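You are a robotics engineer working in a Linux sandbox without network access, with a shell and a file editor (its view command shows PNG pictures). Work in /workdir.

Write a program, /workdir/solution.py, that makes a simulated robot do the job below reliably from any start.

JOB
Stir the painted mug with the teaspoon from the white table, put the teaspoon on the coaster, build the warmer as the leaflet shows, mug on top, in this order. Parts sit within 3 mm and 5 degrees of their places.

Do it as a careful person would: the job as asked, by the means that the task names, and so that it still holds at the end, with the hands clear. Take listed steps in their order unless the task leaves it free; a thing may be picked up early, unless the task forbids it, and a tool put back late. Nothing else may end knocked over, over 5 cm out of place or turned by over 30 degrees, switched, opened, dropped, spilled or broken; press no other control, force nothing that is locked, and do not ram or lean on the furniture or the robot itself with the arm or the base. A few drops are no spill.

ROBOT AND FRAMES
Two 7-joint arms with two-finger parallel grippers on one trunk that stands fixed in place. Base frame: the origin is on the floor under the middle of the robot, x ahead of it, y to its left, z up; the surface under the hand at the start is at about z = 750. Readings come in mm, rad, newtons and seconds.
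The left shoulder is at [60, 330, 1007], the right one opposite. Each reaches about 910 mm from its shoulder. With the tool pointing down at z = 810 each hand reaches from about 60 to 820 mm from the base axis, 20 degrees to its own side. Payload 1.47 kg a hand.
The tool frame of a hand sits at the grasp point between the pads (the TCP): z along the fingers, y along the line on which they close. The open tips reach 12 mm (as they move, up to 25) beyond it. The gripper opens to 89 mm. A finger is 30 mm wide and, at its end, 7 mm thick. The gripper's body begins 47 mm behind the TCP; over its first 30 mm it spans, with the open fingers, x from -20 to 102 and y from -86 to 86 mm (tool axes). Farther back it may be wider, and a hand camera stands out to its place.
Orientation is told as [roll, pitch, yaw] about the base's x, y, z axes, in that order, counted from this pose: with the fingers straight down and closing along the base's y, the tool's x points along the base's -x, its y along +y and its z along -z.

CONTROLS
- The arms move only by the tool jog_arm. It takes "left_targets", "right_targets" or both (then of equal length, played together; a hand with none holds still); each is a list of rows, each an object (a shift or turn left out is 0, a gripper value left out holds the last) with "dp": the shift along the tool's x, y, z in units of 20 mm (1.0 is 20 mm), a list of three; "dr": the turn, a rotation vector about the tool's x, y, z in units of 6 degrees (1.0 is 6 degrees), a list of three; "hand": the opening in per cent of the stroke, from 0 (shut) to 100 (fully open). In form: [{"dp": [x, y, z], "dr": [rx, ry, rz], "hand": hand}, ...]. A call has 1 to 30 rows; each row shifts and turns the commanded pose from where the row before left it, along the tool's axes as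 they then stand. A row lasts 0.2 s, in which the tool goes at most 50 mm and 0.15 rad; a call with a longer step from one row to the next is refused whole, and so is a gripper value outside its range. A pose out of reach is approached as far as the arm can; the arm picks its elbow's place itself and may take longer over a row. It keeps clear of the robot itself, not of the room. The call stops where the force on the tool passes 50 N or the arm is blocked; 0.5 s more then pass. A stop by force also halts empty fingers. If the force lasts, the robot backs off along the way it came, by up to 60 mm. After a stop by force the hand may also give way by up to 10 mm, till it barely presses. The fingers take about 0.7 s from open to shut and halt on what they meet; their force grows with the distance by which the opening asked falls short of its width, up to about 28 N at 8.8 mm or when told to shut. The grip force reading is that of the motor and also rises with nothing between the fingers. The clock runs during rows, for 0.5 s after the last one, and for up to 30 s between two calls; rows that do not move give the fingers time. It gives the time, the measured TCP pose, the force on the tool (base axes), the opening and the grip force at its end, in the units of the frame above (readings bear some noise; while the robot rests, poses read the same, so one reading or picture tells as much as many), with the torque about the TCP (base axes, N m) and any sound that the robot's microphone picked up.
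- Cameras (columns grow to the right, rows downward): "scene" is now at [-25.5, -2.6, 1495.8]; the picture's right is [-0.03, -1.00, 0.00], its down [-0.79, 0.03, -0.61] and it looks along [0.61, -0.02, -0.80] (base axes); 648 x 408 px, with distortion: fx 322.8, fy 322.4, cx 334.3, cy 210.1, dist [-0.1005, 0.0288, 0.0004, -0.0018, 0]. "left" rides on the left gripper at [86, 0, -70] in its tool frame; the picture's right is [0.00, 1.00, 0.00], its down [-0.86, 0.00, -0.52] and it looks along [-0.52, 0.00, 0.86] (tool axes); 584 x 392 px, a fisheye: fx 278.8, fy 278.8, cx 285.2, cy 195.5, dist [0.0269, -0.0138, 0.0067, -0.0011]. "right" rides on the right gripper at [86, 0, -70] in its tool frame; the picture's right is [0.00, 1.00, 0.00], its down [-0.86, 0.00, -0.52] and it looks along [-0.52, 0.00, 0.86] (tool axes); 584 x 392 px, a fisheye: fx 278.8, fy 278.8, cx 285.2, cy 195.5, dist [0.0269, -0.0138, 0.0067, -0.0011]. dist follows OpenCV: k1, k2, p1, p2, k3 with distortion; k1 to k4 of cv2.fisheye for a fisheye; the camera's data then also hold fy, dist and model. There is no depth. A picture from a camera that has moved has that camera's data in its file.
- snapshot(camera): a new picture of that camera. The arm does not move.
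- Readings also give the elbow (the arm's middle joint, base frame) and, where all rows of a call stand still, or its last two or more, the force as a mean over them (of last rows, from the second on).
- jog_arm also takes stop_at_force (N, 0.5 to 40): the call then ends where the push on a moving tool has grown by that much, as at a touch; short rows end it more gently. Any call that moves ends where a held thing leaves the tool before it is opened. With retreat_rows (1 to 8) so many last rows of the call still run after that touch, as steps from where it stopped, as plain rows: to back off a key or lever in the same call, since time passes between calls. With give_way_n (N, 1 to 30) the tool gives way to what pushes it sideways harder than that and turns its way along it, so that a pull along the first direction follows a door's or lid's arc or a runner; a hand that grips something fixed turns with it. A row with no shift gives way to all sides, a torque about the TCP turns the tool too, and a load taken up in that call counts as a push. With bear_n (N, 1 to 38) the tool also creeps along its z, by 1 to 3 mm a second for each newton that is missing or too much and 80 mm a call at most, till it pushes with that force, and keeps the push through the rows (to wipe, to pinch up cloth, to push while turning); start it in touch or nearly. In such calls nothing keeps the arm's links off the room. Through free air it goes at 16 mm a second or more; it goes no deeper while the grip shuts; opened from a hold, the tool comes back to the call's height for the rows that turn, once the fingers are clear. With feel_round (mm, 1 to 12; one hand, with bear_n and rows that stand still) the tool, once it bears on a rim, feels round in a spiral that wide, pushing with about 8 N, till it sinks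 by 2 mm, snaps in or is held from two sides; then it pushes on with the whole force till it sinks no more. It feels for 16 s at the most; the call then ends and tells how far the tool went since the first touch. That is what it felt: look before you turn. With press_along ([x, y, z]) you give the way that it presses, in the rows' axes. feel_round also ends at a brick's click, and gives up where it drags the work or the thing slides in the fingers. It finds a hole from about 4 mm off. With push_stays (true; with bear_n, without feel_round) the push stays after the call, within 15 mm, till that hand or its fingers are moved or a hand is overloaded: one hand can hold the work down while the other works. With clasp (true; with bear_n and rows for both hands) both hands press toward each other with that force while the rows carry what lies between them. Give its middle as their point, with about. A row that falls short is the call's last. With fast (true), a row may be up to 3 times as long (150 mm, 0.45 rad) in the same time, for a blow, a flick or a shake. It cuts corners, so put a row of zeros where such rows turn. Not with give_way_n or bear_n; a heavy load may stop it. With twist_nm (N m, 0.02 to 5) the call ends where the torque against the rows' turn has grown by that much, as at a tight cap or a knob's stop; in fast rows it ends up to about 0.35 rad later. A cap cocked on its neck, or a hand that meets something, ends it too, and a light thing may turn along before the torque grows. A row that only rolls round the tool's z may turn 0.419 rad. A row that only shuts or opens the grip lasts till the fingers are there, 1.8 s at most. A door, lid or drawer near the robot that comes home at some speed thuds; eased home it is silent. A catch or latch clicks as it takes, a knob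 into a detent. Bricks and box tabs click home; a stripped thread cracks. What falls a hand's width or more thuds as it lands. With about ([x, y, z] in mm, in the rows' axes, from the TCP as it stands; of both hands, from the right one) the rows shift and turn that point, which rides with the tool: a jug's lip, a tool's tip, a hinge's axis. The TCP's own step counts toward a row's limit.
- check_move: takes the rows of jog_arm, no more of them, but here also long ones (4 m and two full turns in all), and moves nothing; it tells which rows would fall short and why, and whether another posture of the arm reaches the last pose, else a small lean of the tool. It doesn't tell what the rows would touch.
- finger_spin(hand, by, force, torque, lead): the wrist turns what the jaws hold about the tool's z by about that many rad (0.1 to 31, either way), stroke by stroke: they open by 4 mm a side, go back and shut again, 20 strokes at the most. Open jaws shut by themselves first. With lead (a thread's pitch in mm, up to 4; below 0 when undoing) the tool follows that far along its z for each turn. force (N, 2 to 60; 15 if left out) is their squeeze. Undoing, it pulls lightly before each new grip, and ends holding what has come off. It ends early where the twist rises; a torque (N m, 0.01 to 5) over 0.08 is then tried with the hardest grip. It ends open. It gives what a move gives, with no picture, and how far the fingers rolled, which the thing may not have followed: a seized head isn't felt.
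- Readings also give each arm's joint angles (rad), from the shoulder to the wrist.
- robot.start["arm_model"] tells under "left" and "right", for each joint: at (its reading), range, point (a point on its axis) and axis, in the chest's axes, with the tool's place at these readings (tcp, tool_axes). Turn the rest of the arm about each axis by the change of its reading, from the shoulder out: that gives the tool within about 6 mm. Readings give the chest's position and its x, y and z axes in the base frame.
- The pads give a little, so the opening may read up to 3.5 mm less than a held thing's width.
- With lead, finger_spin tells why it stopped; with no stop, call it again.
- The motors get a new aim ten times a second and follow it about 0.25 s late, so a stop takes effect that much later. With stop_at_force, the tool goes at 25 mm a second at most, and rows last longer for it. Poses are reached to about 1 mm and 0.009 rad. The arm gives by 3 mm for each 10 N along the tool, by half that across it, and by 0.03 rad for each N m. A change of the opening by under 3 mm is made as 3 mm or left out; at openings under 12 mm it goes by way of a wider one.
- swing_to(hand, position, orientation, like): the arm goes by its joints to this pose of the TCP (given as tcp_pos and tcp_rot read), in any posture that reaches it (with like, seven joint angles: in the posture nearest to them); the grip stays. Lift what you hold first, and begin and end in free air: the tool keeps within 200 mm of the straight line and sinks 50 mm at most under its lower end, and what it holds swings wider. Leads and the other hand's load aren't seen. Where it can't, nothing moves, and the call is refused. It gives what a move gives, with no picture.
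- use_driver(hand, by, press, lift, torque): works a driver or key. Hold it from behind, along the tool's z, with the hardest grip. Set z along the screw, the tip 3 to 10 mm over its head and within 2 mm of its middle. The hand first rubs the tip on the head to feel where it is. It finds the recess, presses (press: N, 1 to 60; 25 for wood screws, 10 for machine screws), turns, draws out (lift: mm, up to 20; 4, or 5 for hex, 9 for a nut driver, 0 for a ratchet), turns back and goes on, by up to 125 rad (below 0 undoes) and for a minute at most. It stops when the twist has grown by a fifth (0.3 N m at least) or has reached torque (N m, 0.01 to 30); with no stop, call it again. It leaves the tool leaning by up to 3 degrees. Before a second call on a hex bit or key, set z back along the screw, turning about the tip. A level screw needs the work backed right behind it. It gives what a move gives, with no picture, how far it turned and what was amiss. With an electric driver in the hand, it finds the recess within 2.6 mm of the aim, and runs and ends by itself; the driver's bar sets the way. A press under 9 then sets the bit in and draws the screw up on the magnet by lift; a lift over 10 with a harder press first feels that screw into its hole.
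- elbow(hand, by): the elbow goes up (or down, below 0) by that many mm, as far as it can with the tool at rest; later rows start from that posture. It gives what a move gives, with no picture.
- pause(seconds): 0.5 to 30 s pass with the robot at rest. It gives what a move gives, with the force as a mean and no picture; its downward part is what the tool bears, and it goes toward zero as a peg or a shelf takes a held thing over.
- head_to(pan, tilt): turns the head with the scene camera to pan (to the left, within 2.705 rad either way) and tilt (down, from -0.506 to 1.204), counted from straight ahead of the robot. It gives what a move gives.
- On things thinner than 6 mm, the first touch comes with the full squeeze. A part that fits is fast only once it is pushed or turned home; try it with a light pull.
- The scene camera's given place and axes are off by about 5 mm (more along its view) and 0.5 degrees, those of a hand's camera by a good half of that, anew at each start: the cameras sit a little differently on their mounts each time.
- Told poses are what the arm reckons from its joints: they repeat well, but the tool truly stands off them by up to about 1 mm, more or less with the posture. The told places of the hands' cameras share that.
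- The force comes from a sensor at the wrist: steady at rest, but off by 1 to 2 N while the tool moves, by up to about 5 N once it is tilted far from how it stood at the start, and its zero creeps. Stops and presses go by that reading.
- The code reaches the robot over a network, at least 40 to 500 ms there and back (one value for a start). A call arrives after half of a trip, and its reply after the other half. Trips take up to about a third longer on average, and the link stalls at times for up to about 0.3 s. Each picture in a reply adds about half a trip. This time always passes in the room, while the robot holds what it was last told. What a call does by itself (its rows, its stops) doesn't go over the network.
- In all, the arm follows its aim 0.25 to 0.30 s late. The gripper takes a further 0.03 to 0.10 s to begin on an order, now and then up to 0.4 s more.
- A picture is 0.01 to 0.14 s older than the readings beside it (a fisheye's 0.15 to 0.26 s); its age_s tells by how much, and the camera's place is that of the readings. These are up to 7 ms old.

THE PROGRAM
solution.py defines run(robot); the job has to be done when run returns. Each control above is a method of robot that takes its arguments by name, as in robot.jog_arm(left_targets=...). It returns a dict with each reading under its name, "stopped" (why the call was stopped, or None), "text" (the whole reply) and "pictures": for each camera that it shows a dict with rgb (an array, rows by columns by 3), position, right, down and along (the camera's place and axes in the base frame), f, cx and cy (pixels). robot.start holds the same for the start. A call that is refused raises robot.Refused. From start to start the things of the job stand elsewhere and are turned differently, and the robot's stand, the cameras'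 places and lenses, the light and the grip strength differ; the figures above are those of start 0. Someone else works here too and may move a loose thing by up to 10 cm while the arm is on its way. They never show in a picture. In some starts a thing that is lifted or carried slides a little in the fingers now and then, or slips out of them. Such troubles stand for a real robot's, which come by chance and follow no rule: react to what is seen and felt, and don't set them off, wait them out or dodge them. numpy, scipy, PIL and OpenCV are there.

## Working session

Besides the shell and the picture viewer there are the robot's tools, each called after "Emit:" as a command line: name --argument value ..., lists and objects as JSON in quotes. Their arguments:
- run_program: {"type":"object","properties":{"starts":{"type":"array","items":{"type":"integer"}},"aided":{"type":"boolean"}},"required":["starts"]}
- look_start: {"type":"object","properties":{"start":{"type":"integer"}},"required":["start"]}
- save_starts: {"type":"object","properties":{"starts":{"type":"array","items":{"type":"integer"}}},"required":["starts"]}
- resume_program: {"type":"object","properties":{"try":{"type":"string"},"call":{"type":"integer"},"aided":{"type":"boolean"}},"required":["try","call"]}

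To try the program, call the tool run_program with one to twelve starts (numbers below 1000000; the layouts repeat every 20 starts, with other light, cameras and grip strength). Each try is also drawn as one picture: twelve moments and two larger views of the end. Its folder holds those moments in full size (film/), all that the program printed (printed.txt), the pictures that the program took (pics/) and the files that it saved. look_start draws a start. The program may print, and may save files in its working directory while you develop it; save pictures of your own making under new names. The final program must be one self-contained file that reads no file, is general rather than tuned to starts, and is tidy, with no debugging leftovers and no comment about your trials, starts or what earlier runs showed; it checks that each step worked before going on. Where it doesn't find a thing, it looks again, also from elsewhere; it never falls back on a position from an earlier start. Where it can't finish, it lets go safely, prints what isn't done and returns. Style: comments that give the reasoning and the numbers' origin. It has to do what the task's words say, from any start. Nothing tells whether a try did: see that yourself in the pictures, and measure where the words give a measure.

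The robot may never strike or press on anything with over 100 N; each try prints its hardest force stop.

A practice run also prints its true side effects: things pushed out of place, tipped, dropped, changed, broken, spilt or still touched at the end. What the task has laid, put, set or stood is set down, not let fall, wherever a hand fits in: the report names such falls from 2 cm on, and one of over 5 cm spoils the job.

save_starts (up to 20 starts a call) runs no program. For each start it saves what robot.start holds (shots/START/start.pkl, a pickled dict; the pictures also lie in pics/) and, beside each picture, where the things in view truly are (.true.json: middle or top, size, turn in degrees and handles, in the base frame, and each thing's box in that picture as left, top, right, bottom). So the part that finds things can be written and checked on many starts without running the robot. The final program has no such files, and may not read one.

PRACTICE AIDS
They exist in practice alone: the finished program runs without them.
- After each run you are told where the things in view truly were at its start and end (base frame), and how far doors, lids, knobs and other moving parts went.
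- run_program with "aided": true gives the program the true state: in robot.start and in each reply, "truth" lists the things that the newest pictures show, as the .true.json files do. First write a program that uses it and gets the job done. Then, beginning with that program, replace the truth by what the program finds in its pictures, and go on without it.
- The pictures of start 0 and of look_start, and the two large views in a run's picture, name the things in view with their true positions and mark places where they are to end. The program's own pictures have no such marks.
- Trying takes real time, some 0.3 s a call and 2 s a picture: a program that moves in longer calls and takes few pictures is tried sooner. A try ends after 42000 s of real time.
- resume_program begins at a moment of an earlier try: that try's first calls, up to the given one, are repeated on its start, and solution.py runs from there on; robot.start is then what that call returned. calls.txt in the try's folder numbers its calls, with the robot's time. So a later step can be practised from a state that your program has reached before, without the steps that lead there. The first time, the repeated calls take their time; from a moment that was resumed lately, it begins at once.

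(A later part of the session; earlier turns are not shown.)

Emit:
run_program --starts '[100,101,102,103,104,105,106,107,108,109,112,114]' --aided true

```text
start 100: the program ran to its end; ended at 684 s after 344 calls; force stops 0; side effects: none; picture: runs/016_start100/film.png
truly, at the start (base frame, mm): teaspoon middle [462.0, 1.0, 757.0], turned 44.0 degrees; painted mug middle [549.0, 145.0, 801.0], turned -6.0 degrees; coaster middle [616.0, -244.0, 753.0], turned -38.0 degrees; warmer base middle [633.0, -31.0, 759.0], turned 0.0 degrees; warmer leg middle [542.0, 347.0, 793.0], turned -90.0 degrees; warmer leg middle [582.0, 347.0, 793.0], turned -90.0 degrees; warmer leg middle [542.0, 311.0, 793.0], turned -90.0 degrees; warmer leg middle [582.0, 311.0, 793.0], turned -90.0 degrees; tea light middle [546.0, 252.0, 769.0], turned 8.0 degrees; warmer grate middle [675.0, 305.0, 775.0], turned -90.0 degrees; warmer board middle [630.0, 305.0, 762.0], turned -90.0 degrees
truly, at the end (base frame, mm): teaspoon middle [602.0, -239.0, 761.0], turned -15.0 degrees; painted mug middle [649.0, -31.0, 870.0], turned 0.0 degrees; coaster middle [617.0, -242.0, 753.0], turned -38.0 degrees; warmer base middle [633.0, -30.0, 759.0], turned 1.0 degrees; warmer leg middle [677.0, -72.0, 789.0], turned -15.0 degrees; warmer leg middle [591.0, -74.0, 789.0], turned -58.0 degrees; warmer leg middle [676.0, 14.0, 789.0], turned -119.0 degrees; warmer leg middle [590.0, 12.0, 789.0], turned -89.0 degrees; tea light middle [634.0, -29.0, 765.0], turned 22.0 degrees; warmer grate middle [632.0, -31.0, 825.0], turned -89.0 degrees; kitchen scale tare button middle [572.0, 590.0, 769.0], slid to -0.0 (shut 0.0, open 2.0)
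truly, parts that move: kitchen scale tare button slides from 0 (shut) to 2 (open) mm: -0 at the start, -0 to -0 on the way, -0 at the end; syrup bottle flip lid turns from 0 (shut) to 150 (open) degrees: -0 at the start, -0 to -0 on the way, -0 at the end

start 101: the program ran to its end; ended at 569 s after 320 calls; force stops 0; side effects: none; picture: runs/016_start101/film.png
truly, at the start (base frame, mm): teaspoon middle [413.0, -48.0, 757.0], turned -73.0 degrees; painted mug middle [426.0, 108.0, 801.0], turned -149.0 degrees; coaster middle [578.0, -279.0, 753.0], turned 135.0 degrees; warmer base middle [573.0, -47.0, 759.0], turned -77.0 degrees; warmer leg middle [492.0, 297.0, 793.0], turned -90.0 degrees; warmer leg middle [532.0, 297.0, 793.0], turned -90.0 degrees; warmer leg middle [492.0, 261.0, 793.0], turned -90.0 degrees; warmer leg middle [532.0, 261.0, 793.0], turned -90.0 degrees; tea light middle [470.0, 212.0, 768.0], turned 1.0 degrees; warmer grate middle [625.0, 255.0, 775.0], turned -90.0 degrees; warmer board middle [580.0, 255.0, 762.0], turned -90.0 degrees; lid middle [685.0, 375.0, 849.0], turned -75.0 degrees; carob jar middle [685.0, 375.0, 801.0], turned -75.0 degrees
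truly, at the end (base frame, mm): teaspoon middle [574.0, -273.0, 762.0], turned -75.0 degrees; painted mug middle [576.0, -64.0, 870.0], turned -78.0 degrees; coaster middle [576.0, -280.0, 753.0], turned 136.0 degrees; warmer base middle [573.0, -48.0, 759.0], turned -78.0 degrees; warmer leg middle [624.0, -81.0, 789.0], turned -18.0 degrees; warmer leg middle [540.0, -99.0, 789.0], turned -15.0 degrees; warmer leg middle [522.0, -15.0, 789.0], turned -47.0 degrees; tea light middle [573.0, -47.0, 765.0], turned 42.0 degrees; warmer grate middle [573.0, -47.0, 825.0], turned -168.0 degrees; kitchen scale tare button middle [522.0, 540.0, 769.0], slid to -0.0 (shut 0.0, open 2.0); kitchen scale middle [605.0, 600.0, 759.0], turned -87.0 degrees
truly, parts that move: kitchen scale tare button slides from 0 (shut) to 2 (open) mm: -0 at the start, -0 to -0 on the way, -0 at the end; syrup bottle flip lid turns from 0 (shut) to 150 (open) degrees: -0 at the start, -0 to -0 on the way, -0 at the end

start 102: the program ran to its end; ended at 583 s after 359 calls; force stops 0; side effects: none; picture: runs/016_start102/film.png
truly, at the start (base frame, mm): teaspoon middle [348.0, -133.0, 757.0], turned 16.0 degrees; painted mug middle [620.0, 139.0, 801.0], turned 88.0 degrees; coaster middle [586.0, -225.0, 753.0], turned 28.0 degrees; warmer base middle [519.0, -23.0, 759.0], turned -82.0 degrees; warmer leg middle [492.0, 347.0, 793.0], turned -90.0 degrees; warmer leg middle [532.0, 347.0, 793.0], turned -90.0 degrees; warmer leg middle [492.0, 311.0, 793.0], turned -90.0 degrees; warmer leg middle [532.0, 311.0, 793.0], turned -90.0 degrees; tea light middle [529.0, 265.0, 769.0], turned -122.0 degrees; warmer grate middle [625.0, 305.0, 775.0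], turned -90.0 degrees
truly, at the end (base frame, mm): teaspoon middle [587.0, -222.0, 763.0], turned -75.0 degrees; painted mug middle [537.0, -20.0, 870.0], turned 9.0 degrees; coaster middle [587.0, -225.0, 753.0], turned 27.0 degrees; warmer base middle [519.0, -24.0, 759.0], turned -82.0 degrees; warmer leg middle [568.0, -60.0, 789.0], turned 145.0 degrees; warmer leg middle [555.0, 25.0, 789.0], turned 54.0 degrees; warmer leg middle [483.0, -73.0, 789.0], turned -81.0 degrees; warmer leg middle [470.0, 13.0, 789.0], turned -50.0 degrees; tea light middle [519.0, -23.0, 765.0], turned -111.0 degrees; warmer grate middle [519.0, -24.0, 825.0], turned -81.0 degrees; kitchen scale tare button middle [522.0, 590.0, 769.0], slid to -0.0 (shut 0.0, open 2.0); kitchen scale middle [605.0, 650.0, 759.0], turned -87.0 degrees
truly, parts that move: kitchen scale tare button slides from 0 (shut) to 2 (open) mm: -0 at the start, -0 to -0 on the way, -0 at the end; syrup bottle flip lid turns from 0 (shut) to 150 (open) degrees: -0 at the start, -0 to -0 on the way, -0 at the end
the base seems to have been moved; trying again
the mug does not sit right; trying again

start 103: the program ran to its end; ended at 597 s after 323 calls; force stops 0; side effects: none; picture: runs/016_start103/film.png
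truly, at the start (base frame, mm): teaspoon middle [612.0, -210.0, 757.0], turned 1.0 degrees; painted mug middle [661.0, 44.0, 801.0], turned -3.0 degrees; coaster middle [638.0, -351.0, 753.0], turned 78.0 degrees; warmer base middle [668.0, -97.0, 759.0], turned -74.0 degrees; warmer leg middle [570.0, 241.0, 793.0], turned -96.0 degrees; warmer leg middle [610.0, 236.0, 793.0], turned -96.0 degrees; warmer leg middle [566.0, 205.0, 793.0], turned -96.0 degrees; warmer leg middle [606.0, 201.0, 793.0], turned -96.0 degrees; tea light middle [584.0, 161.0, 769.0], turned -96.0 degrees; warmer grate middle [698.0, 185.0, 775.0], turned -96.0 degrees
truly, at the end (base frame, mm): teaspoon middle [638.0, -346.0, 763.0], turned -75.0 degrees; painted mug middle [683.0, -92.0, 870.0], turned 16.0 degrees; coaster middle [637.0, -352.0, 753.0], turned 78.0 degrees; warmer base middle [668.0, -97.0, 759.0], turned -73.0 degrees; warmer leg middle [721.0, -125.0, 789.0], turned -28.0 degrees; warmer leg middle [696.0, -43.0, 789.0], turned -43.0 degrees; warmer leg middle [638.0, -151.0, 789.0], turned -29.0 degrees; warmer leg middle [614.0, -68.0, 789.0], turned -118.0 degrees; tea light middle [667.0, -96.0, 765.0], turned 130.0 degrees; warmer grate middle [667.0, -97.0, 825.0], turned -73.0 degrees
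truly, parts that move: kitchen scale tare button slides from 0 (shut) to 2 (open) mm: -0 at the start, -0 to -0 on the way, -0 at the end; syrup bottle flip lid turns from 0 (shut) to 150 (open) degrees: -0 at the start, -0 to -0 on the way, -0 at the end

start 104: the program ran to its end; ended at 486 s after 282 calls; force stops 0; side effects: none; picture: runs/016_start104/film.png
truly, at the start (base frame, mm): teaspoon middle [478.0, -332.0, 757.0], turned -46.0 degrees; painted mug middle [467.0, -100.0, 801.0], turned -107.0 degrees; coaster middle [585.0, -475.0, 753.0], turned -77.0 degrees; warmer base middle [639.0, -176.0, 759.0], turned -68.0 degrees; warmer leg middle [542.0, 147.0, 793.0], turned -90.0 degrees; warmer leg middle [582.0, 147.0, 793.0], turned -90.0 degrees; warmer leg middle [542.0, 111.0, 793.0], turned -90.0 degrees; warmer leg middle [582.0, 111.0, 793.0], turned -90.0 degrees; tea light middle [564.0, 69.0, 769.0], turned -90.0 degrees; warmer grate middle [675.0, 105.0, 775.0], turned -90.0 degrees; warmer board middle [630.0, 105.0, 762.0], turned -90.0 degrees
truly, at the end (base frame, mm): teaspoon middle [583.0, -464.0, 762.0], turned -90.0 degrees; painted mug middle [467.0, -100.0, 801.0], turned -107.0 degrees; coaster middle [583.0, -475.0, 753.0], turned -77.0 degrees; warmer base middle [639.0, -177.0, 759.0], turned -68.0 degrees; warmer leg middle [664.0, -121.0, 789.0], turned -17.0 degrees; warmer leg middle [583.0, 147.0, 793.0], turned -90.0 degrees; warmer leg middle [695.0, -201.0, 789.0], turned 123.0 degrees; warmer leg middle [578.0, 73.0, 793.0], turned -107.0 degrees; tea light middle [639.0, -178.0, 765.0], turned -68.0 degrees; warmer grate middle [675.0, 105.0, 775.0], turned -90.0 degrees
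truly, parts that move: kitchen scale tare button slides from 0 (shut) to 2 (open) mm: -0 at the start, -0 to -0 on the way, -0 at the end; syrup bottle flip lid turns from 0 (shut) to 150 (open) degrees: -0 at the start, -0 to -0 on the way, -0 at the end
the leg slipped out of the fingers; trying again
the leg is nowhere to be seen; trying again
no hand has the reach and the room for the leg; trying again
no hand has the reach and the room for the leg; trying again
Stopped: no hand has the reach and the room for the leg. Not done: leg 3, leg 4, the grate, the mug on top.

start 105: the program ran to its end; ended at 149 s after 103 calls; force stops 0; side effects: none; picture: runs/016_start105/film.png
truly, at the start (base frame, mm): teaspoon middle [687.0, -380.0, 757.0], turned 15.0 degrees; painted mug middle [689.0, -70.0, 801.0], turned -70.0 degrees; coaster middle [526.0, -376.0, 753.0], turned 33.0 degrees; warmer base middle [621.0, -225.0, 759.0], turned 87.0 degrees; warmer leg middle [592.0, 147.0, 793.0], turned -90.0 degrees; warmer leg middle [632.0, 147.0, 793.0], turned -90.0 degrees; warmer leg middle [592.0, 111.0, 793.0], turned -90.0 degrees; warmer leg middle [632.0, 111.0, 793.0], turned -90.0 degrees; tea light middle [578.0, 38.0, 767.0], turned -156.0 degrees; warmer grate middle [725.0, 105.0, 775.0], turned -90.0 degrees
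truly, at the end (base frame, mm): teaspoon middle [687.0, -385.0, 757.0], turned 15.0 degrees; painted mug middle [689.0, -70.0, 801.0], turned -70.0 degrees; coaster middle [526.0, -376.0, 753.0], turned 33.0 degrees; warmer base middle [621.0, -225.0, 759.0], turned 87.0 degrees; warmer leg middle [592.0, 147.0, 793.0], turned -90.0 degrees; warmer leg middle [632.0, 147.0, 793.0], turned -90.0 degrees; warmer leg middle [592.0, 111.0, 793.0], turned -90.0 degrees; warmer leg middle [632.0, 111.0, 793.0], turned -90.0 degrees; tea light middle [578.0, 38.0, 767.0], turned -156.0 degrees; warmer grate middle [725.0, 105.0, 775.0], turned -90.0 degrees
truly, parts that move: kitchen scale tare button slides from 0 (shut) to 2 (open) mm: -0 at the start, -0 to -0 on the way, -0 at the end
the teaspoon slipped out of the fingers; trying again
the fingers missed the teaspoon; trying again
the fingers missed the teaspoon; trying again
the fingers missed the teaspoon; trying again
Stopped: the fingers missed the teaspoon. Not done: stirring, the teaspoon on the coaster, the tea light, leg 1, leg 2, leg 3, leg 4, the grate, the mug on top.

start 106: the program ran to its end; ended at 558 s after 303 calls; force stops 0; side effects: none; picture: runs/016_start106/film.png
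truly, at the start (base frame, mm): teaspoon middle [435.0, -123.0, 757.0], turned -103.0 degrees; painted mug middle [595.0, -19.0, 801.0], turned 133.0 degrees; coaster middle [517.0, -376.0, 753.0], turned -129.0 degrees; warmer base middle [564.0, -181.0, 759.0], turned -92.0 degrees; warmer leg middle [492.0, 197.0, 793.0], turned -90.0 degrees; warmer leg middle [532.0, 197.0, 793.0], turned -90.0 degrees; warmer leg middle [492.0, 161.0, 793.0], turned -90.0 degrees; warmer leg middle [532.0, 161.0, 793.0], turned -90.0 degrees; tea light middle [494.0, 122.0, 769.0], turned 93.0 degrees; warmer grate middle [625.0, 155.0, 775.0], turned -90.0 degrees; warmer board middle [580.0, 155.0, 762.0], turned -90.0 degrees
truly, at the end (base frame, mm): teaspoon middle [514.0, -371.0, 762.0], turned -75.0 degrees; painted mug middle [563.0, -198.0, 870.0], turned -94.0 degrees; coaster middle [515.0, -377.0, 753.0], turned -129.0 degrees; warmer base middle [564.0, -180.0, 759.0], turned -92.0 degrees; warmer leg middle [523.0, -135.0, 789.0], turned 43.0 degrees; warmer leg middle [519.0, -221.0, 789.0], turned -2.0 degrees; warmer leg middle [610.0, -139.0, 789.0], turned -47.0 degrees; warmer leg middle [606.0, -225.0, 789.0], turned 177.0 degrees; tea light middle [564.0, -181.0, 765.0], turned 13.0 degrees; warmer grate middle [565.0, -179.0, 825.0], turned 177.0 degrees; kitchen scale tare button middle [522.0, 440.0, 769.0], slid to -0.0 (shut 0.0, open 2.0); napkin middle [611.0, -577.0, 752.0], its own corners [[539.0, -491.0, 751.0], [536.0, -503.0, 752.0], [544.0, -500.0, 753.0], [546.0, -500.0, 755.0]], 27% lying open; kitchen scale middle [605.0, 500.0, 759.0], turned -87.0 degrees
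truly, parts that move: kitchen scale tare button slides from 0 (shut) to 2 (open) mm: -0 at the start, -0 to -0 on the way, -0 at the end; syrup bottle flip lid turns from 0 (shut) to 150 (open) degrees: -0 at the start, -0 to -0 on the way, -0 at the end

start 107: the program ran to its end; ended at 584 s after 325 calls; force stops 0; side effects: none; picture: runs/016_start107/film.png
truly, at the start (base frame, mm): teaspoon middle [428.0, -227.0, 757.0], turned 62.0 degrees; painted mug middle [595.0, -20.0, 801.0], turned 149.0 degrees; coaster middle [628.0, -381.0, 753.0], turned -41.0 degrees; warmer base middle [651.0, -210.0, 759.0], turned -156.0 degrees; warmer leg middle [542.0, 197.0, 793.0], turned -90.0 degrees; warmer leg middle [582.0, 197.0, 793.0], turned -90.0 degrees; warmer leg middle [542.0, 161.0, 793.0], turned -90.0 degrees; warmer leg middle [582.0, 161.0, 793.0], turned -90.0 degrees; tea light middle [531.0, 87.0, 767.0], turned -91.0 degrees; warmer grate middle [675.0, 155.0, 775.0], turned -90.0 degrees
truly, at the end (base frame, mm): teaspoon middle [627.0, -376.0, 762.0], turned -75.0 degrees; painted mug middle [646.0, -192.0, 870.0], turned 113.0 degrees; coaster middle [627.0, -381.0, 753.0], turned -41.0 degrees; warmer base middle [651.0, -210.0, 759.0], turned -157.0 degrees; warmer leg middle [675.0, -154.0, 789.0], turned -6.0 degrees; warmer leg middle [595.0, -187.0, 789.0], turned -171.0 degrees; warmer leg middle [708.0, -233.0, 789.0], turned 129.0 degrees; warmer leg middle [629.0, -266.0, 789.0], turned 128.0 degrees; tea light middle [650.0, -211.0, 765.0], turned 39.0 degrees; warmer grate middle [652.0, -209.0, 825.0], turned -157.0 degrees; kitchen scale tare button middle [572.0, 440.0, 769.0], slid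 to -0.0 (shut 0.0, open 2.0)
truly, parts that move: kitchen scale tare button slides from 0 (shut) to 2 (open) mm: -0 at the start, -0 to -0 on the way, -0 at the end; syrup bottle flip lid turns from 0 (shut) to 150 (open) degrees: -0 at the start, -0 to -0 on the way, -0 at the end

start 108: the program ran to its end; ended at 365 s after 180 calls; force stops 0; side effects: none; picture: runs/016_start108/film.png
truly, at the start (base frame, mm): teaspoon middle [378.0, -43.0, 757.0], turned 53.0 degrees; painted mug middle [632.0, 148.0, 801.0], turned -40.0 degrees; coaster middle [575.0, -235.0, 753.0], turned 53.0 degrees; warmer base middle [599.0, -38.0, 759.0], turned -89.0 degrees; warmer leg middle [542.0, 347.0, 793.0], turned -90.0 degrees; warmer leg middle [582.0, 347.0, 793.0], turned -90.0 degrees; warmer leg middle [542.0, 311.0, 793.0], turned -90.0 degrees; warmer leg middle [582.0, 311.0, 793.0], turned -90.0 degrees; tea light middle [537.0, 261.0, 769.0], turned -101.0 degrees; warmer grate middle [675.0, 305.0, 775.0], turned -90.0 degrees
truly, at the end (base frame, mm): teaspoon middle [576.0, -231.0, 763.0], turned -91.0 degrees; painted mug middle [632.0, 148.0, 801.0], turned -40.0 degrees; coaster middle [574.0, -235.0, 753.0], turned 53.0 degrees; warmer base middle [599.0, -38.0, 759.0], turned -89.0 degrees; warmer leg middle [543.0, 347.0, 793.0], turned -101.0 degrees; warmer leg middle [583.0, 347.0, 793.0], turned -90.0 degrees; warmer leg middle [543.0, 311.0, 793.0], turned -90.0 degrees; warmer leg middle [583.0, 311.0, 793.0], turned -90.0 degrees; tea light middle [598.0, -37.0, 765.0], turned 97.0 degrees; warmer grate middle [675.0, 305.0, 775.0], turned -90.0 degrees
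truly, parts that move: kitchen scale tare button slides from 0 (shut) to 2 (open) mm: -0 at the start, -0 to -0 on the way, -0 at the end; syrup bottle flip lid turns from 0 (shut) to 150 (open) degrees: -0 at the start, -0 to -0 on the way, -0 at the end
the leg slipped out of the fingers; trying again
no hand has the reach and the room for the leg; trying again
no hand has the reach and the room for the leg; trying again
no hand has the reach and the room for the leg; trying again
Stopped: no hand has the reach and the room for the leg. Not done: leg 1, leg 2, leg 3, leg 4, the grate, the mug on top.

start 109: the program ran to its end; ended at 405 s after 199 calls; force stops 0; side effects: none; picture: runs/016_start109/film.png
truly, at the start (base frame, mm): teaspoon middle [403.0, -201.0, 757.0], turned 103.0 degrees; painted mug middle [568.0, -61.0, 801.0], turned 164.0 degrees; coaster middle [578.0, -456.0, 753.0], turned 78.0 degrees; warmer base middle [562.0, -254.0, 759.0], turned 37.0 degrees; warmer leg middle [492.0, 147.0, 793.0], turned -90.0 degrees; warmer leg middle [532.0, 147.0, 793.0], turned -90.0 degrees; warmer leg middle [492.0, 111.0, 793.0], turned -90.0 degrees; warmer leg middle [532.0, 111.0, 793.0], turned -90.0 degrees; tea light middle [514.0, 69.0, 769.0], turned -90.0 degrees; warmer grate middle [625.0, 105.0, 775.0], turned -90.0 degrees
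truly, at the end (base frame, mm): teaspoon middle [573.0, -445.0, 762.0], turned -75.0 degrees; painted mug middle [568.0, -61.0, 801.0], turned 164.0 degrees; coaster middle [575.0, -457.0, 753.0], turned 79.0 degrees; warmer base middle [562.0, -254.0, 759.0], turned 37.0 degrees; warmer leg middle [492.0, 147.0, 793.0], turned -77.0 degrees; warmer leg middle [532.0, 147.0, 793.0], turned -90.0 degrees; warmer leg middle [621.0, -262.0, 789.0], turned -38.0 degrees; warmer leg middle [532.0, 111.0, 793.0], turned -90.0 degrees; tea light middle [562.0, -254.0, 765.0], turned -53.0 degrees; warmer grate middle [625.0, 105.0, 775.0], turned -90.0 degrees; napkin middle [611.0, -627.0, 752.0], its own corners [[539.0, -541.0, 751.0], [536.0, -553.0, 752.0], [544.0, -550.0, 753.0], [546.0, -550.0, 755.0]], 27% lying open; kitchen scale tare button middle [522.0, 390.0, 769.0], slid to -0.0 (shut 0.0, open 2.0)
truly, parts that move: kitchen scale tare button slides from 0 (shut) to 2 (open) mm: -0 at the start, -0 to -0 on the way, -0 at the end; syrup bottle flip lid turns from 0 (shut) to 150 (open) degrees: -0 at the start, -0 to -0 on the way, -0 at the end
the leg slipped out of the fingers; trying again
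no hand has the reach and the room for the leg; trying again
no hand has the reach and the room for the leg; trying again
no hand has the reach and the room for the leg; trying again
Stopped: no hand has the reach and the room for the leg. Not done: leg 2, leg 3, leg 4, the grate, the mug on top.

start 112: the program ran to its end; ended at 588 s after 353 calls; force stops 0; side effects: none; picture: runs/016_start112/film.png
truly, at the start (base frame, mm): teaspoon middle [463.0, 116.0, 757.0], turned -64.0 degrees; painted mug middle [601.0, 96.0, 801.0], turned -150.0 degrees; coaster middle [566.0, -240.0, 753.0], turned 108.0 degrees; warmer base middle [633.0, -70.0, 759.0], turned -89.0 degrees; warmer leg middle [542.0, 297.0, 793.0], turned -90.0 degrees; warmer leg middle [582.0, 297.0, 793.0], turned -90.0 degrees; warmer leg middle [542.0, 261.0, 793.0], turned -90.0 degrees; warmer leg middle [582.0, 261.0, 793.0], turned -90.0 degrees; tea light middle [564.0, 219.0, 769.0], turned -90.0 degrees; warmer grate middle [675.0, 255.0, 775.0], turned -90.0 degrees
truly, at the end (base frame, mm): teaspoon middle [569.0, -231.0, 762.0], turned -90.0 degrees; painted mug middle [616.0, -71.0, 870.0], turned -178.0 degrees; coaster middle [568.0, -240.0, 753.0], turned 108.0 degrees; warmer base middle [633.0, -71.0, 759.0], turned -88.0 degrees; warmer leg middle [677.0, -113.0, 789.0], turned -29.0 degrees; warmer leg middle [591.0, -115.0, 789.0], turned -42.0 degrees; warmer leg middle [675.0, -26.0, 789.0], turned -119.0 degrees; warmer leg middle [589.0, -29.0, 789.0], turned -118.0 degrees; tea light middle [634.0, -72.0, 765.0], turned 122.0 degrees; warmer grate middle [633.0, -70.0, 825.0], turned -88.0 degrees
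truly, parts that move: kitchen scale tare button slides from 0 (shut) to 2 (open) mm: -0 at the start, -0 to -0 on the way, -0 at the end; syrup bottle flip lid turns from 0 (shut) to 150 (open) degrees: -0 at the start, -0 to -0 on the way, -0 at the end

start 114: the program ran to its end; ended at 636 s after 356 calls; force stops 0; side effects: none; picture: runs/016_start114/film.png
truly, at the start (base frame, mm): teaspoon middle [576.0, 53.0, 757.0], turned 86.0 degrees; painted mug middle [721.0, 30.0, 801.0], turned -69.0 degrees; coaster middle [739.0, -344.0, 753.0], turned -114.0 degrees; warmer base middle [668.0, -158.0, 759.0], turned 5.0 degrees; warmer leg middle [618.0, 248.0, 793.0], turned -91.0 degrees; warmer leg middle [658.0, 247.0, 793.0], turned -91.0 degrees; warmer leg middle [617.0, 212.0, 793.0], turned -91.0 degrees; warmer leg middle [657.0, 211.0, 793.0], turned -91.0 degrees; tea light middle [639.0, 170.0, 769.0], turned -91.0 degrees; warmer grate middle [750.0, 204.0, 775.0], turned -91.0 degrees
truly, at the end (base frame, mm): teaspoon middle [740.0, -342.0, 763.0], turned -61.0 degrees; painted mug middle [648.0, -163.0, 870.0], turned -174.0 degrees; coaster middle [741.0, -343.0, 753.0], turned -114.0 degrees; warmer base middle [667.0, -159.0, 759.0], turned 6.0 degrees; warmer leg middle [714.0, -197.0, 789.0], turned -55.0 degrees; warmer leg middle [620.0, -209.0, 774.0], turned -86.0 degrees; warmer leg middle [705.0, -112.0, 789.0], turned -129.0 degrees; warmer leg middle [619.0, -121.0, 789.0], turned 155.0 degrees; tea light middle [668.0, -160.0, 765.0], turned -88.0 degrees; warmer grate middle [665.0, -160.0, 825.0], turned -84.0 degrees
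truly, parts that move: kitchen scale tare button slides from 0 (shut) to 2 (open) mm: -0 at the start, -0 to -0 on the way, -0 at the end; syrup bottle flip lid turns from 0 (shut) to 150 (open) degrees: -0 at the start, -0 to -0 on the way, -0 at the end
```

```bash
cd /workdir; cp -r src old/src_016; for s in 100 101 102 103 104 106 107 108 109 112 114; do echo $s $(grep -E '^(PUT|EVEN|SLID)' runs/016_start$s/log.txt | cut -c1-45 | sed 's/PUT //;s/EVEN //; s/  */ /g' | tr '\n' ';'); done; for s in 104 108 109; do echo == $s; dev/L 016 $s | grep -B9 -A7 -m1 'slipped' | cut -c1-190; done
```

```text
100 True 25;True 40;True 55;teaspoon 1;tea light 3;leg 3;leg 6;leg 1;leg 5;grate 1;mug 1;
101 True 25;True 40;True 55;teaspoon 1;tea light 1;leg 1;SLID leg 0.62 0.74 [ 0.2 0.5 -3.1] 0.3 err [;leg 2;leg 1;leg 3;grate 1;mug 1;
102 True 25;True 40;True 55;teaspoon 1;tea light 1;leg 2;leg 5;leg 5;SLID leg 0.50 0.66 [-0.1 0.1 -5.3] 0.1 ERR [;SLID leg 0.42 0.64 [ -0.5 0.1 -11.5] 0.4 ER;leg 4;grate 1;mug 1;mug 1;
103 True 25;True 40;True 55;teaspoon 1;tea light 1;SLID leg 0.63 0.73 [-0.3 0.2 -2.5] 0.2 err [;leg 4;leg 2;leg 1;leg 1;grate 2;mug 1;
104 True 25;True 40;True 55;teaspoon 1;tea light 1;SLID leg 0.63 0.74 [ -0.1 -0. -10.6] 0.3 ER;leg 1;SLID leg 0.29 0.84 [ -0.4 -1.8 -12. ] 1.3 ER;leg 1;
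106 True 25;True 40;True 55;teaspoon 1;tea light 1;leg 1;leg 1;leg 1;leg 1;grate 1;mug 1;
107 True 25;True 40;True 55;teaspoon 1;tea light 1;leg 1;SLID leg 0.56 0.76 [-0. 0.2 -3. ] 0.1 err [;leg 3;leg 6;leg 1;grate 1;mug 1;
108 True 25;True 40;True 55;teaspoon 1;tea light 1;
109 True 25;True 40;True 55;teaspoon 1;tea light 1;leg 1;
112 True 25;True 40;True 55;teaspoon 1;tea light 9;leg 3;leg 1;leg 1;leg 1;grate 1;mug 1;
114 True 25;True 40;True 55;teaspoon 1;tea light 2;leg 2;leg 1;SLID leg 0.46 0.58 [ 0.2 0.3 -4.4] 0.5 ERR [;leg 9;leg 1;grate 1;mug 1;
== 104
 . 178 3824 316.5 r 1 [582.3 25.6 884.2] h 90 t 0 F [-0.1 -0.2 -0.3] w 24.5 j [30 80 -21 66 -44]
 . 180 3825 318.3 r 6 [582.8 109.8 863.9] h 90 t 12 F [-0.1 -0.1 -0.4] w 24.5 j [33 75 -17 56 -43]
 . 181 snap 36 ['last_look', 8, 'take', 'place']
LOC leg first 0.64 best 0.64 share 0.70 [582.2 110.9 758.7] moved 0.4 0.0 err [0.2 -0.1 0.7] tilt 0/0
 . 182 3827 319.2 r 1 [583.2 109.9 859.5] h 90 t 12 F [-0.2 -0.4 -0.4] w 24.5 j [33 75 -17 56 -43]
 . 183 3830 321.9 r 11 [583.5 109.2 813.] h 90 t 12 F [-0.2 -0.2 -0.4] w 24.5 j [31 77 -18 50 -43]
 . 184 3831 322.9 r 1 [583.4 109.2 812.9] h 90 t 12 F [-0.3 -0.2 -0.2] w 12.0 j [31 77 -18 50 -43]
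 . 185 3833 324.5 r 5 [583.3 109. 835.2] h 90 t 12 F [-0.4 -0.1 -1.] w 12.0 j [32 76 -18 53 -43]
 . 187 3838 327.4 r 30 [575.8 56.8 880.1] h 51 t 10 F [0.2 -0.5 -0.8] w 0.0 j [25 90 -15 50 -5] @9 the held thing left the tool
PRINT the leg slipped out of the fingers; trying again
 . 188 3839 328.6 r 1 [575.8 56.7 880.] h 51 t 10 F [-0.2 -0.4 -0.3] w 13.9 j [25 90 -15 50 -5]
 . 189 3842 330.4 r 6 [575.2 56.5 939.8] h 51 t 10 F [-0.4 -0.1 -0.4] w 13.9 j [26 86 -13 58 -6]
 . 190 3844 331.8 r 1 [575.3 56.6 940.2] h 51 t 10 F [-0.2 -0.2 -0.4] w 88.3 j [26 85 -13 58 -6]
PLAN leg right 21 10
 . 192 3847 334.5 r 9 [544.2 45.4 942.8] h 20 t 0 F [-0.2 0. -0.1] w 88.3 j [20 81 -11 70 24]
 . 193 snap 37 ['inspect', 8, 'take', 'place']
MISS leg first 0.07 best 0.33 share 1.00 [575.2 56. 825.5] moved 0.0 0.0 ERR [-1.9 -15.8 67.5] tilt 2/0
== 108
 . 137 3893 288.7 l 1 [500.4 423.2 883.4] h -60 t 0 F [0.2 0.1 0.] w 25.4 j [-25 129 2 48 -73]
 . 139 3894 291.0 l 8 [540.9 351.4 864.5] h -60 t 36 F [-0.1 0.1 0.1] w 25.4 j [-22 131 57 47 -117]
 . 140 snap 26 ['last_look', 7, 'take', 'place']
LOC leg first 0.80 best 0.80 share 0.70 [542.8 347.4 758.1] moved 0.2 0.0 err [0.7 0.4 0.1] tilt 0/0
 . 141 3897 292.1 l 1 [541.2 351.6 860.6] h -60 t 36 F [-0.2 0.4 0.3] w 25.4 j [-22 131 57 47 -118]
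 . 142 3900 294.9 l 11 [540.7 352. 810.8] h -60 t 36 F [-0.2 0.1 0.] w 25.4 j [-24 131 67 45 -127]
 . 143 3901 296.1 l 1 [540.6 352. 810.7] h -60 t 36 F [-0.5 0.2 0.2] w 12.1 j [-24 131 67 45 -127]
 . 144 3904 297.8 l 5 [540.5 351.3 833.2] h -60 t 36 F [-0.3 0.2 -0.8] w 12.1 j [-25 131 63 46 -123]
 . 146 3908 300.0 l 29 [542.6 328.1 902.5] h -56 t 35 F [0.3 0.5 -0.1] w 0.0 j [-24 133 51 42 -104] @5 the held thing left the tool
PRINT the leg slipped out of the fingers; trying again
 . 147 3909 301.1 l 1 [542.9 327.9 902.7] h -56 t 35 F [-0.4 0.2 0.] w 14.0 j [-24 133 51 43 -104]
 . 148 3912 303.1 l 7 [542.4 327.6 972.9] h -56 t 35 F [-0.1 0.2 -0.1] w 14.0 j [-23 130 40 49 -92]
 . 149 3913 304.5 l 1 [542.4 327.5 972.6] h -56 t 35 F [0. 0.2 0.] w 88.5 j [-23 130 40 49 -92]
PLAN leg left 49 37
 . 151 3918 309.4 l 19 [495.2 267.7 945.4] h 49 t 24 F [-0.1 0.1 -0.3] w 88.5 j [48 137 -14 44 73]
 . 152 snap 27 ['inspect', 7, 'take', 'place']
MISS leg first 0.11 best 0.35 share 1.00 [545. 324.9 849.8] moved 0.0 0.0 ERR [2.3 13.2 91.8] tilt 1/0
== 109
LOC leg first 0.71 best 0.71 share 0.70 [493.2 146.5 759.2] moved 0.4 0.1 err [1.2 -0.5 1.2] tilt 0/0
 . 154 3694 320.7 r 1 [491.7 148.5 863.] h 0 t 12 F [-0.6 0. 0.1] w 25.6 j [13 89 -22 51 64]
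 . 155 3695 322.2 r 4 [491.8 148.5 863.2] h 0 t 12 F [-0.6 0.2 0.] w 25.6 j [13 89 -22 51 64]
 . 156 3696 323.2 r elbow [491.8 148.5 863.2] h 0 t 12 F [-0.6 0.2 0.2] w 25.6 j [13 89 -22 51 64]
 . 157 3697 324.4 r 2 [491.3 146.3 860.9] h 0 t 12 F [-0.5 0.5 0.2] w 25.6 j [13 89 -22 51 63]
 . 158 3699 327.3 r 11 [491.2 146.2 813.7] h 0 t 12 F [-0.5 0.4 0.1] w 25.6 j [12 91 -24 46 65]
 . 159 3701 328.4 r 1 [491.2 146.3 814.] h 0 t 12 F [-0.4 0.4 0.3] w 12.0 j [12 91 -23 46 65]
 . 160 3703 330.2 r 5 [490.9 146.5 835.1] h 0 t 12 F [-0.9 0.7 -0.7] w 12.0 j [12 90 -23 48 64]
 . 162 3708 333.3 r 27 [489.7 90. 919.8] h 11 t 11 F [-0.1 0.3 0.4] w 0.0 j [17 99 -16 52 45] @7 the held thing left the tool
PRINT the leg slipped out of the fingers; trying again
 . 163 3709 334.4 r 1 [489.6 90.1 919.6] h 11 t 11 F [-0.1 0.3 0.5] w 14.0 j [17 99 -16 52 45]
 . 164 3711 336.4 r 6 [488.9 90.5 979.8] h 11 t 11 F [-0.4 0.4 0.] w 14.0 j [17 94 -14 60 43]
 . 165 3712 337.9 r 1 [489.1 90.3 979.6] h 11 t 11 F [-0.5 0.4 0.2] w 88.8 j [17 94 -14 60 43]
PLAN leg right 11 11
 . 167 3714 340.2 r 5 [435.8 79.5 972.7] h 11 t 12 F [-0.4 0.6 0.5] w 88.8 j [19 107 -14 54 47]
 . 168 snap 32 ['inspect', 7, 'take', 'place']
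MISS leg first 0.17 best 0.42 share 1.00 [490.2 89.9 864.9] moved 0.0 0.0 ERR [-41.1 -20.8 106.9] tilt 1/0
```

```bash
cd /workdir && dev/L 016 114 | awk '/^PUT leg/{n++} n==2||n==3&&m++<12' | sed 's/ j \[[^]]*\]//; s/ \. \([0-9]*\) [0-9]* [0-9.]* / \1 /' | grep -v snap | cut -c1-130 | tail -n +8 | head -110
```

```text
LOC board first 0.79 best 0.79 share 0.47 [704.8 201.6 750.2] moved 3.0 1.1 err [-0.2 -3.4 0.2] tilt 0/0 dyaw -1.1
LOC leg first 0.89 best 0.89 share 1.00 [658.1 246. 758.2] moved 0.7 0.1 err [0. -1. 0.2] tilt 0/0
 217 l 1 [660.1 332.5 883.7] h 269 t 0 F [-0.1 -0.6 0.2] w 25.1
 219 l 8 [657.6 249.9 864.8] h 268 t 36 F [0.2 -1.1 0.3] w 25.1
LOC leg first 0.83 best 0.83 share 0.71 [657.9 246.4 758.2] moved 0.4 0.1 err [-0.1 -0.6 0.2] tilt 0/0
 221 l 1 [657.8 250.1 860.8] h 268 t 36 F [-0.2 -0.8 0.2] w 25.1
 222 l 11 [657.6 250.2 811.1] h 268 t 36 F [-0.1 -0.6 0.5] w 25.1
 223 l 1 [657.6 250.1 810.9] h 268 t 36 F [0.1 -0.8 0.3] w 11.9
 224 l 5 [657.8 250. 833.8] h 268 t 36 F [-0.3 -0.9 -0.6] w 11.9
 226 l 29 [572.4 -199.3 837.9] h -25 t 24 F [-0.2 -0.5 -0.2] w 11.9
grip leg 0.57 0.52 [0. 0. -0.] 0.0 err [-0.4 -0.4 -0.4] tilt 12/12
LOC base first 0.97 best 0.98 share 0.68 [667.3 -158.3 749.5] moved 1.5 0.1 err [0.3 0.7 -0.5] tilt 0/0 dyaw -0.3
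 229 l 7 [623.6 -205.7 844.3] h -9 t 36 F [-0.3 -0.3 -0.2] w 11.9
grip leg 0.69 0.65 [-0. 0. -0.] 0.0 err [-0.4 -0.3 -1.5] tilt 0/0
LOC base first 0.97 best 0.97 share 0.48 [667.4 -157.8 749.6] moved 0.5 0.0 err [0.4 1.2 -0.4] tilt 0/0 dyaw -0.2
aim 0.71 [0.5 0.7 0.] 0.5
 231 l 6 [623.3 -205.5 823.6] h -9 t 36 F [-0.1 -0.3 0.] w 11.9
 232 l 14 [624. -205.2 817.2] h -9 t 36 F [-0.3 0.1 0.] w 11.9 @10 touch
 233 l 3 [623. -205.6 826.6] h -9 t 36 F [0.2 -0.5 -0.4] w 11.9
grip leg 0.74 0.81 [0. 0. 0.] 0.0 err [0.3 0.1 1.8] tilt 0/1
LOC base first 0.97 best 0.97 share 0.46 [667.1 -158. 749.4] moved 0.2 0.2 err [0.1 1. -0.6] tilt 0/0 dyaw -0.5
aim 0.75 [2. 0.5 0.1] 1.1
 235 l 2 [621.4 -205.7 822.8] h -9 t 35 F [-0.1 -0.3 -0.2] w 11.9
 236 l 14 [621.8 -206. 819.9] h -9 t 35 F [0.2 0. 1.1] w 11.9 @7 touch
 237 l 2 [621.6 -205.7 824.5] h -9 t 35 F [-0.2 -0.4 -0.2] w 11.9
grip leg 0.63 0.63 [-0. 0. 0.] 0.0 err [1. -0.1 -0.9] tilt 0/2
LOC base first 0.97 best 0.97 share 0.47 [667.2 -158. 749.6] moved 0.2 0.0 err [0.2 1. -0.4] tilt 0/0 dyaw -0.5
aim 0.83 [1.9 0.8 0.3] 2.7
 239 l 2 [621. -204.7 823.4] h -9 t 32 F [-0.4 -0.4 -0.2] w 11.9
 240 l 14 [620.8 -205.2 820.2] h -10 t 32 F [-0.1 -0.1 1.1] w 11.9 @8 touch
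 241 l 2 [620.7 -205.1 824.8] h -10 t 32 F [0.2 -0.3 -0.7] w 11.9
grip leg 0.64 0.59 [-0. 0. 0.] 0.0 err [1.7 0.8 -0.7] tilt 0/4
LOC base first 0.98 best 0.98 share 0.48 [667. -158.2 749.4] moved 0.3 0.1 err [0. 0.8 -0.6] tilt 0/0 dyaw -0.4
aim 0.84 [3.6 0.2 0.4] 3.3
 243 l 2 [622.4 -205.8 823.3] h -9 t 29 F [-0.1 -0.2 -0.3] w 11.9
 244 l 14 [622.8 -205.7 820.2] h -9 t 29 F [0.5 -0.1 0.3] w 11.9 @8 touch
 245 l 2 [622.4 -205.8 825.] h -9 t 29 F [0. -0.4 -0.3] w 11.9
grip leg 0.75 0.70 [0. 0. 0.] 0.0 err [2.9 -0.2 -0.8] tilt 0/8
LOC base first 0.97 best 0.97 share 0.46 [667.1 -157.9 749.5] moved 0.3 0.0 err [0.1 1.1 -0.5] tilt 0/0 dyaw -0.5
aim 0.80 [1.5 0.8 0.1] 1.3
 247 l 2 [621. -204.6 824.2] h -9 t 28 F [0.2 0. -0.2] w 11.9
 248 l 14 [621.3 -204.7 820.4] h -9 t 28 F [0. -0.3 0.7] w 11.9 @9 touch
 249 l 2 [621.2 -204.7 825.2] h -9 t 28 F [0.2 -0.3 -0.5] w 11.9
grip leg 0.68 0.64 [0. -0. -0.] 0.0 ERR [4.2 0.1 -0.7] tilt 0/9
LOC base first 0.98 best 0.98 share 0.49 [667.3 -158.3 749.4] moved 0.4 0.1 err [0.3 0.7 -0.6] tilt 0/0 dyaw -0.4
aim 0.77 [2.7 -0.2 0.3] 2.5
 251 l 2 [620.8 -206.1 823.4] h -9 t 25 F [0.1 -0.1 -0.7] w 11.9
 252 l 14 [620.7 -206.8 820.6] h -9 t 25 F [0.2 0.2 0.7] w 11.9 @8 touch
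 253 l 2 [620.6 -206.8 825.3] h -9 t 25 F [-0.2 -0.7 -0.2] w 11.9
grip leg 0.56 0.53 [0. -0. 0.] 0.0 ERR [4.8 -0.1 -0.9] tilt 0/12
LOC base first 0.98 best 0.98 share 0.50 [667.2 -158.2 749.3] moved 0.2 0.0 err [0.2 0.8 -0.7] tilt 0/0 dyaw -0.4
aim 0.66 [2.2 1. 0.3] 2.3
 255 l 2 [619.6 -204.2 824.3] h -9 t 23 F [0.1 -0.3 0.] w 11.9
 256 l 14 [619.5 -204.3 820.3] h -9 t 23 F [-0.1 -0.2 1.1] w 11.9 @8 touch
 257 l 3 [619.3 -204. 825.5] h -9 t 23 F [0.2 -0.7 -0.3] w 11.9
grip leg 0.57 0.55 [0. -0. 0.] 0.0 ERR [5.9 0.9 -0.5] tilt 0/14
LOC base first 0.98 best 0.98 share 0.50 [667.2 -158.3 749.1] moved 0.2 0.0 err [0.2 0.7 -0.9] tilt 0/0 dyaw -0.4
aim 0.67 [4.4 -0.4 0.6] 4.1
 259 l 2 [620.9 -207.6 824.] h -9 t 19 F [0. -0.2 -0.4] w 11.9
 260 l 14 [620.9 -207.1 818.4] h -9 t 19 F [0. -0.5 -0.5] w 11.9 @10 touch
 261 l 3 [621.1 -207.3 825.8] h -9 t 19 F [-0.1 -0.5 -0.3] w 11.9
SLID leg 0.46 0.58 [0.2 0.3 -4.4] 0.5 ERR [7.3 0.6 -3.9] tilt 1/18
LOC base first 0.98 best 0.98 share 0.49 [667.3 -158.4 749.8] moved 0.7 0.0 err [0.3 0.6 -0.2] tilt 0/0 dyaw -0.4
aim 0.59 [0.7 1. 0.4] 2.2
 263 l 2 [619.4 -207.2 828.3] h -9 t 16 F [0.2 -0.3 -0.6] w 11.9
 264 l 14 [619.9 -207.5 808.1] h -9 t 16 F [-0.3 -1. -0.1] w 11.9
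 265 l 1 [620.2 -207.5 807.6] h -9 t 16 F [0.1 -0.4 0.3] w 25.7
 266 l 6 [619.6 -207.5 867.] h -9 t 16 F [-0.3 -0.4 0.] w 25.7
 267 l 1 [619.7 -207.4 868.2] h -9 t 16 F [-0.2 -0.3 0.] w 88.4
PUT leg 9
 269 l 6 [551.9 -194.6 851.] h -9 t 24 F [0. -0.1 0.1] w 88.4
 270 l 4 [552. -194.7 850.9] h -9 t 24 F [-0.2 -0.3 0.2] w 88.4
LOC base first 0.91 best 0.91 share 0.54 [667.8 -158.4 749.2] moved 0.8 0.2 err [0.8 0.6 -0.8] tilt 0/0 dyaw -0.2
LOC leg first 0.53 best 0.53 share 0.71 [629.5 -205.1 753.3] moved 0.5 0.1 ERR [9.5 3.9 14.3] tilt 0/90
PLAN leg left 43 24
 273 l 15 [593. 150.4 886.1] h 42 t 0 F [-0.2 -0.5 0.2] w 88.4
LOC board first 0.80 best 0.80 share 0.59 [704.5 204.6 749.5] moved 3.0 1.3 err [-0.5 -0.4 -0.5] tilt 0/0 dyaw 0.2
LOC leg first 0.89 best 0.89 share 1.00 [656.5 211.1 757.5] moved 0.2 0.0 err [-0.5 0.1 -0.5] tilt 0/0
 275 l 1 [592.9 150.3 886.2] h 43 t 0 F [0. -0.2 0.6] w 24.4
```

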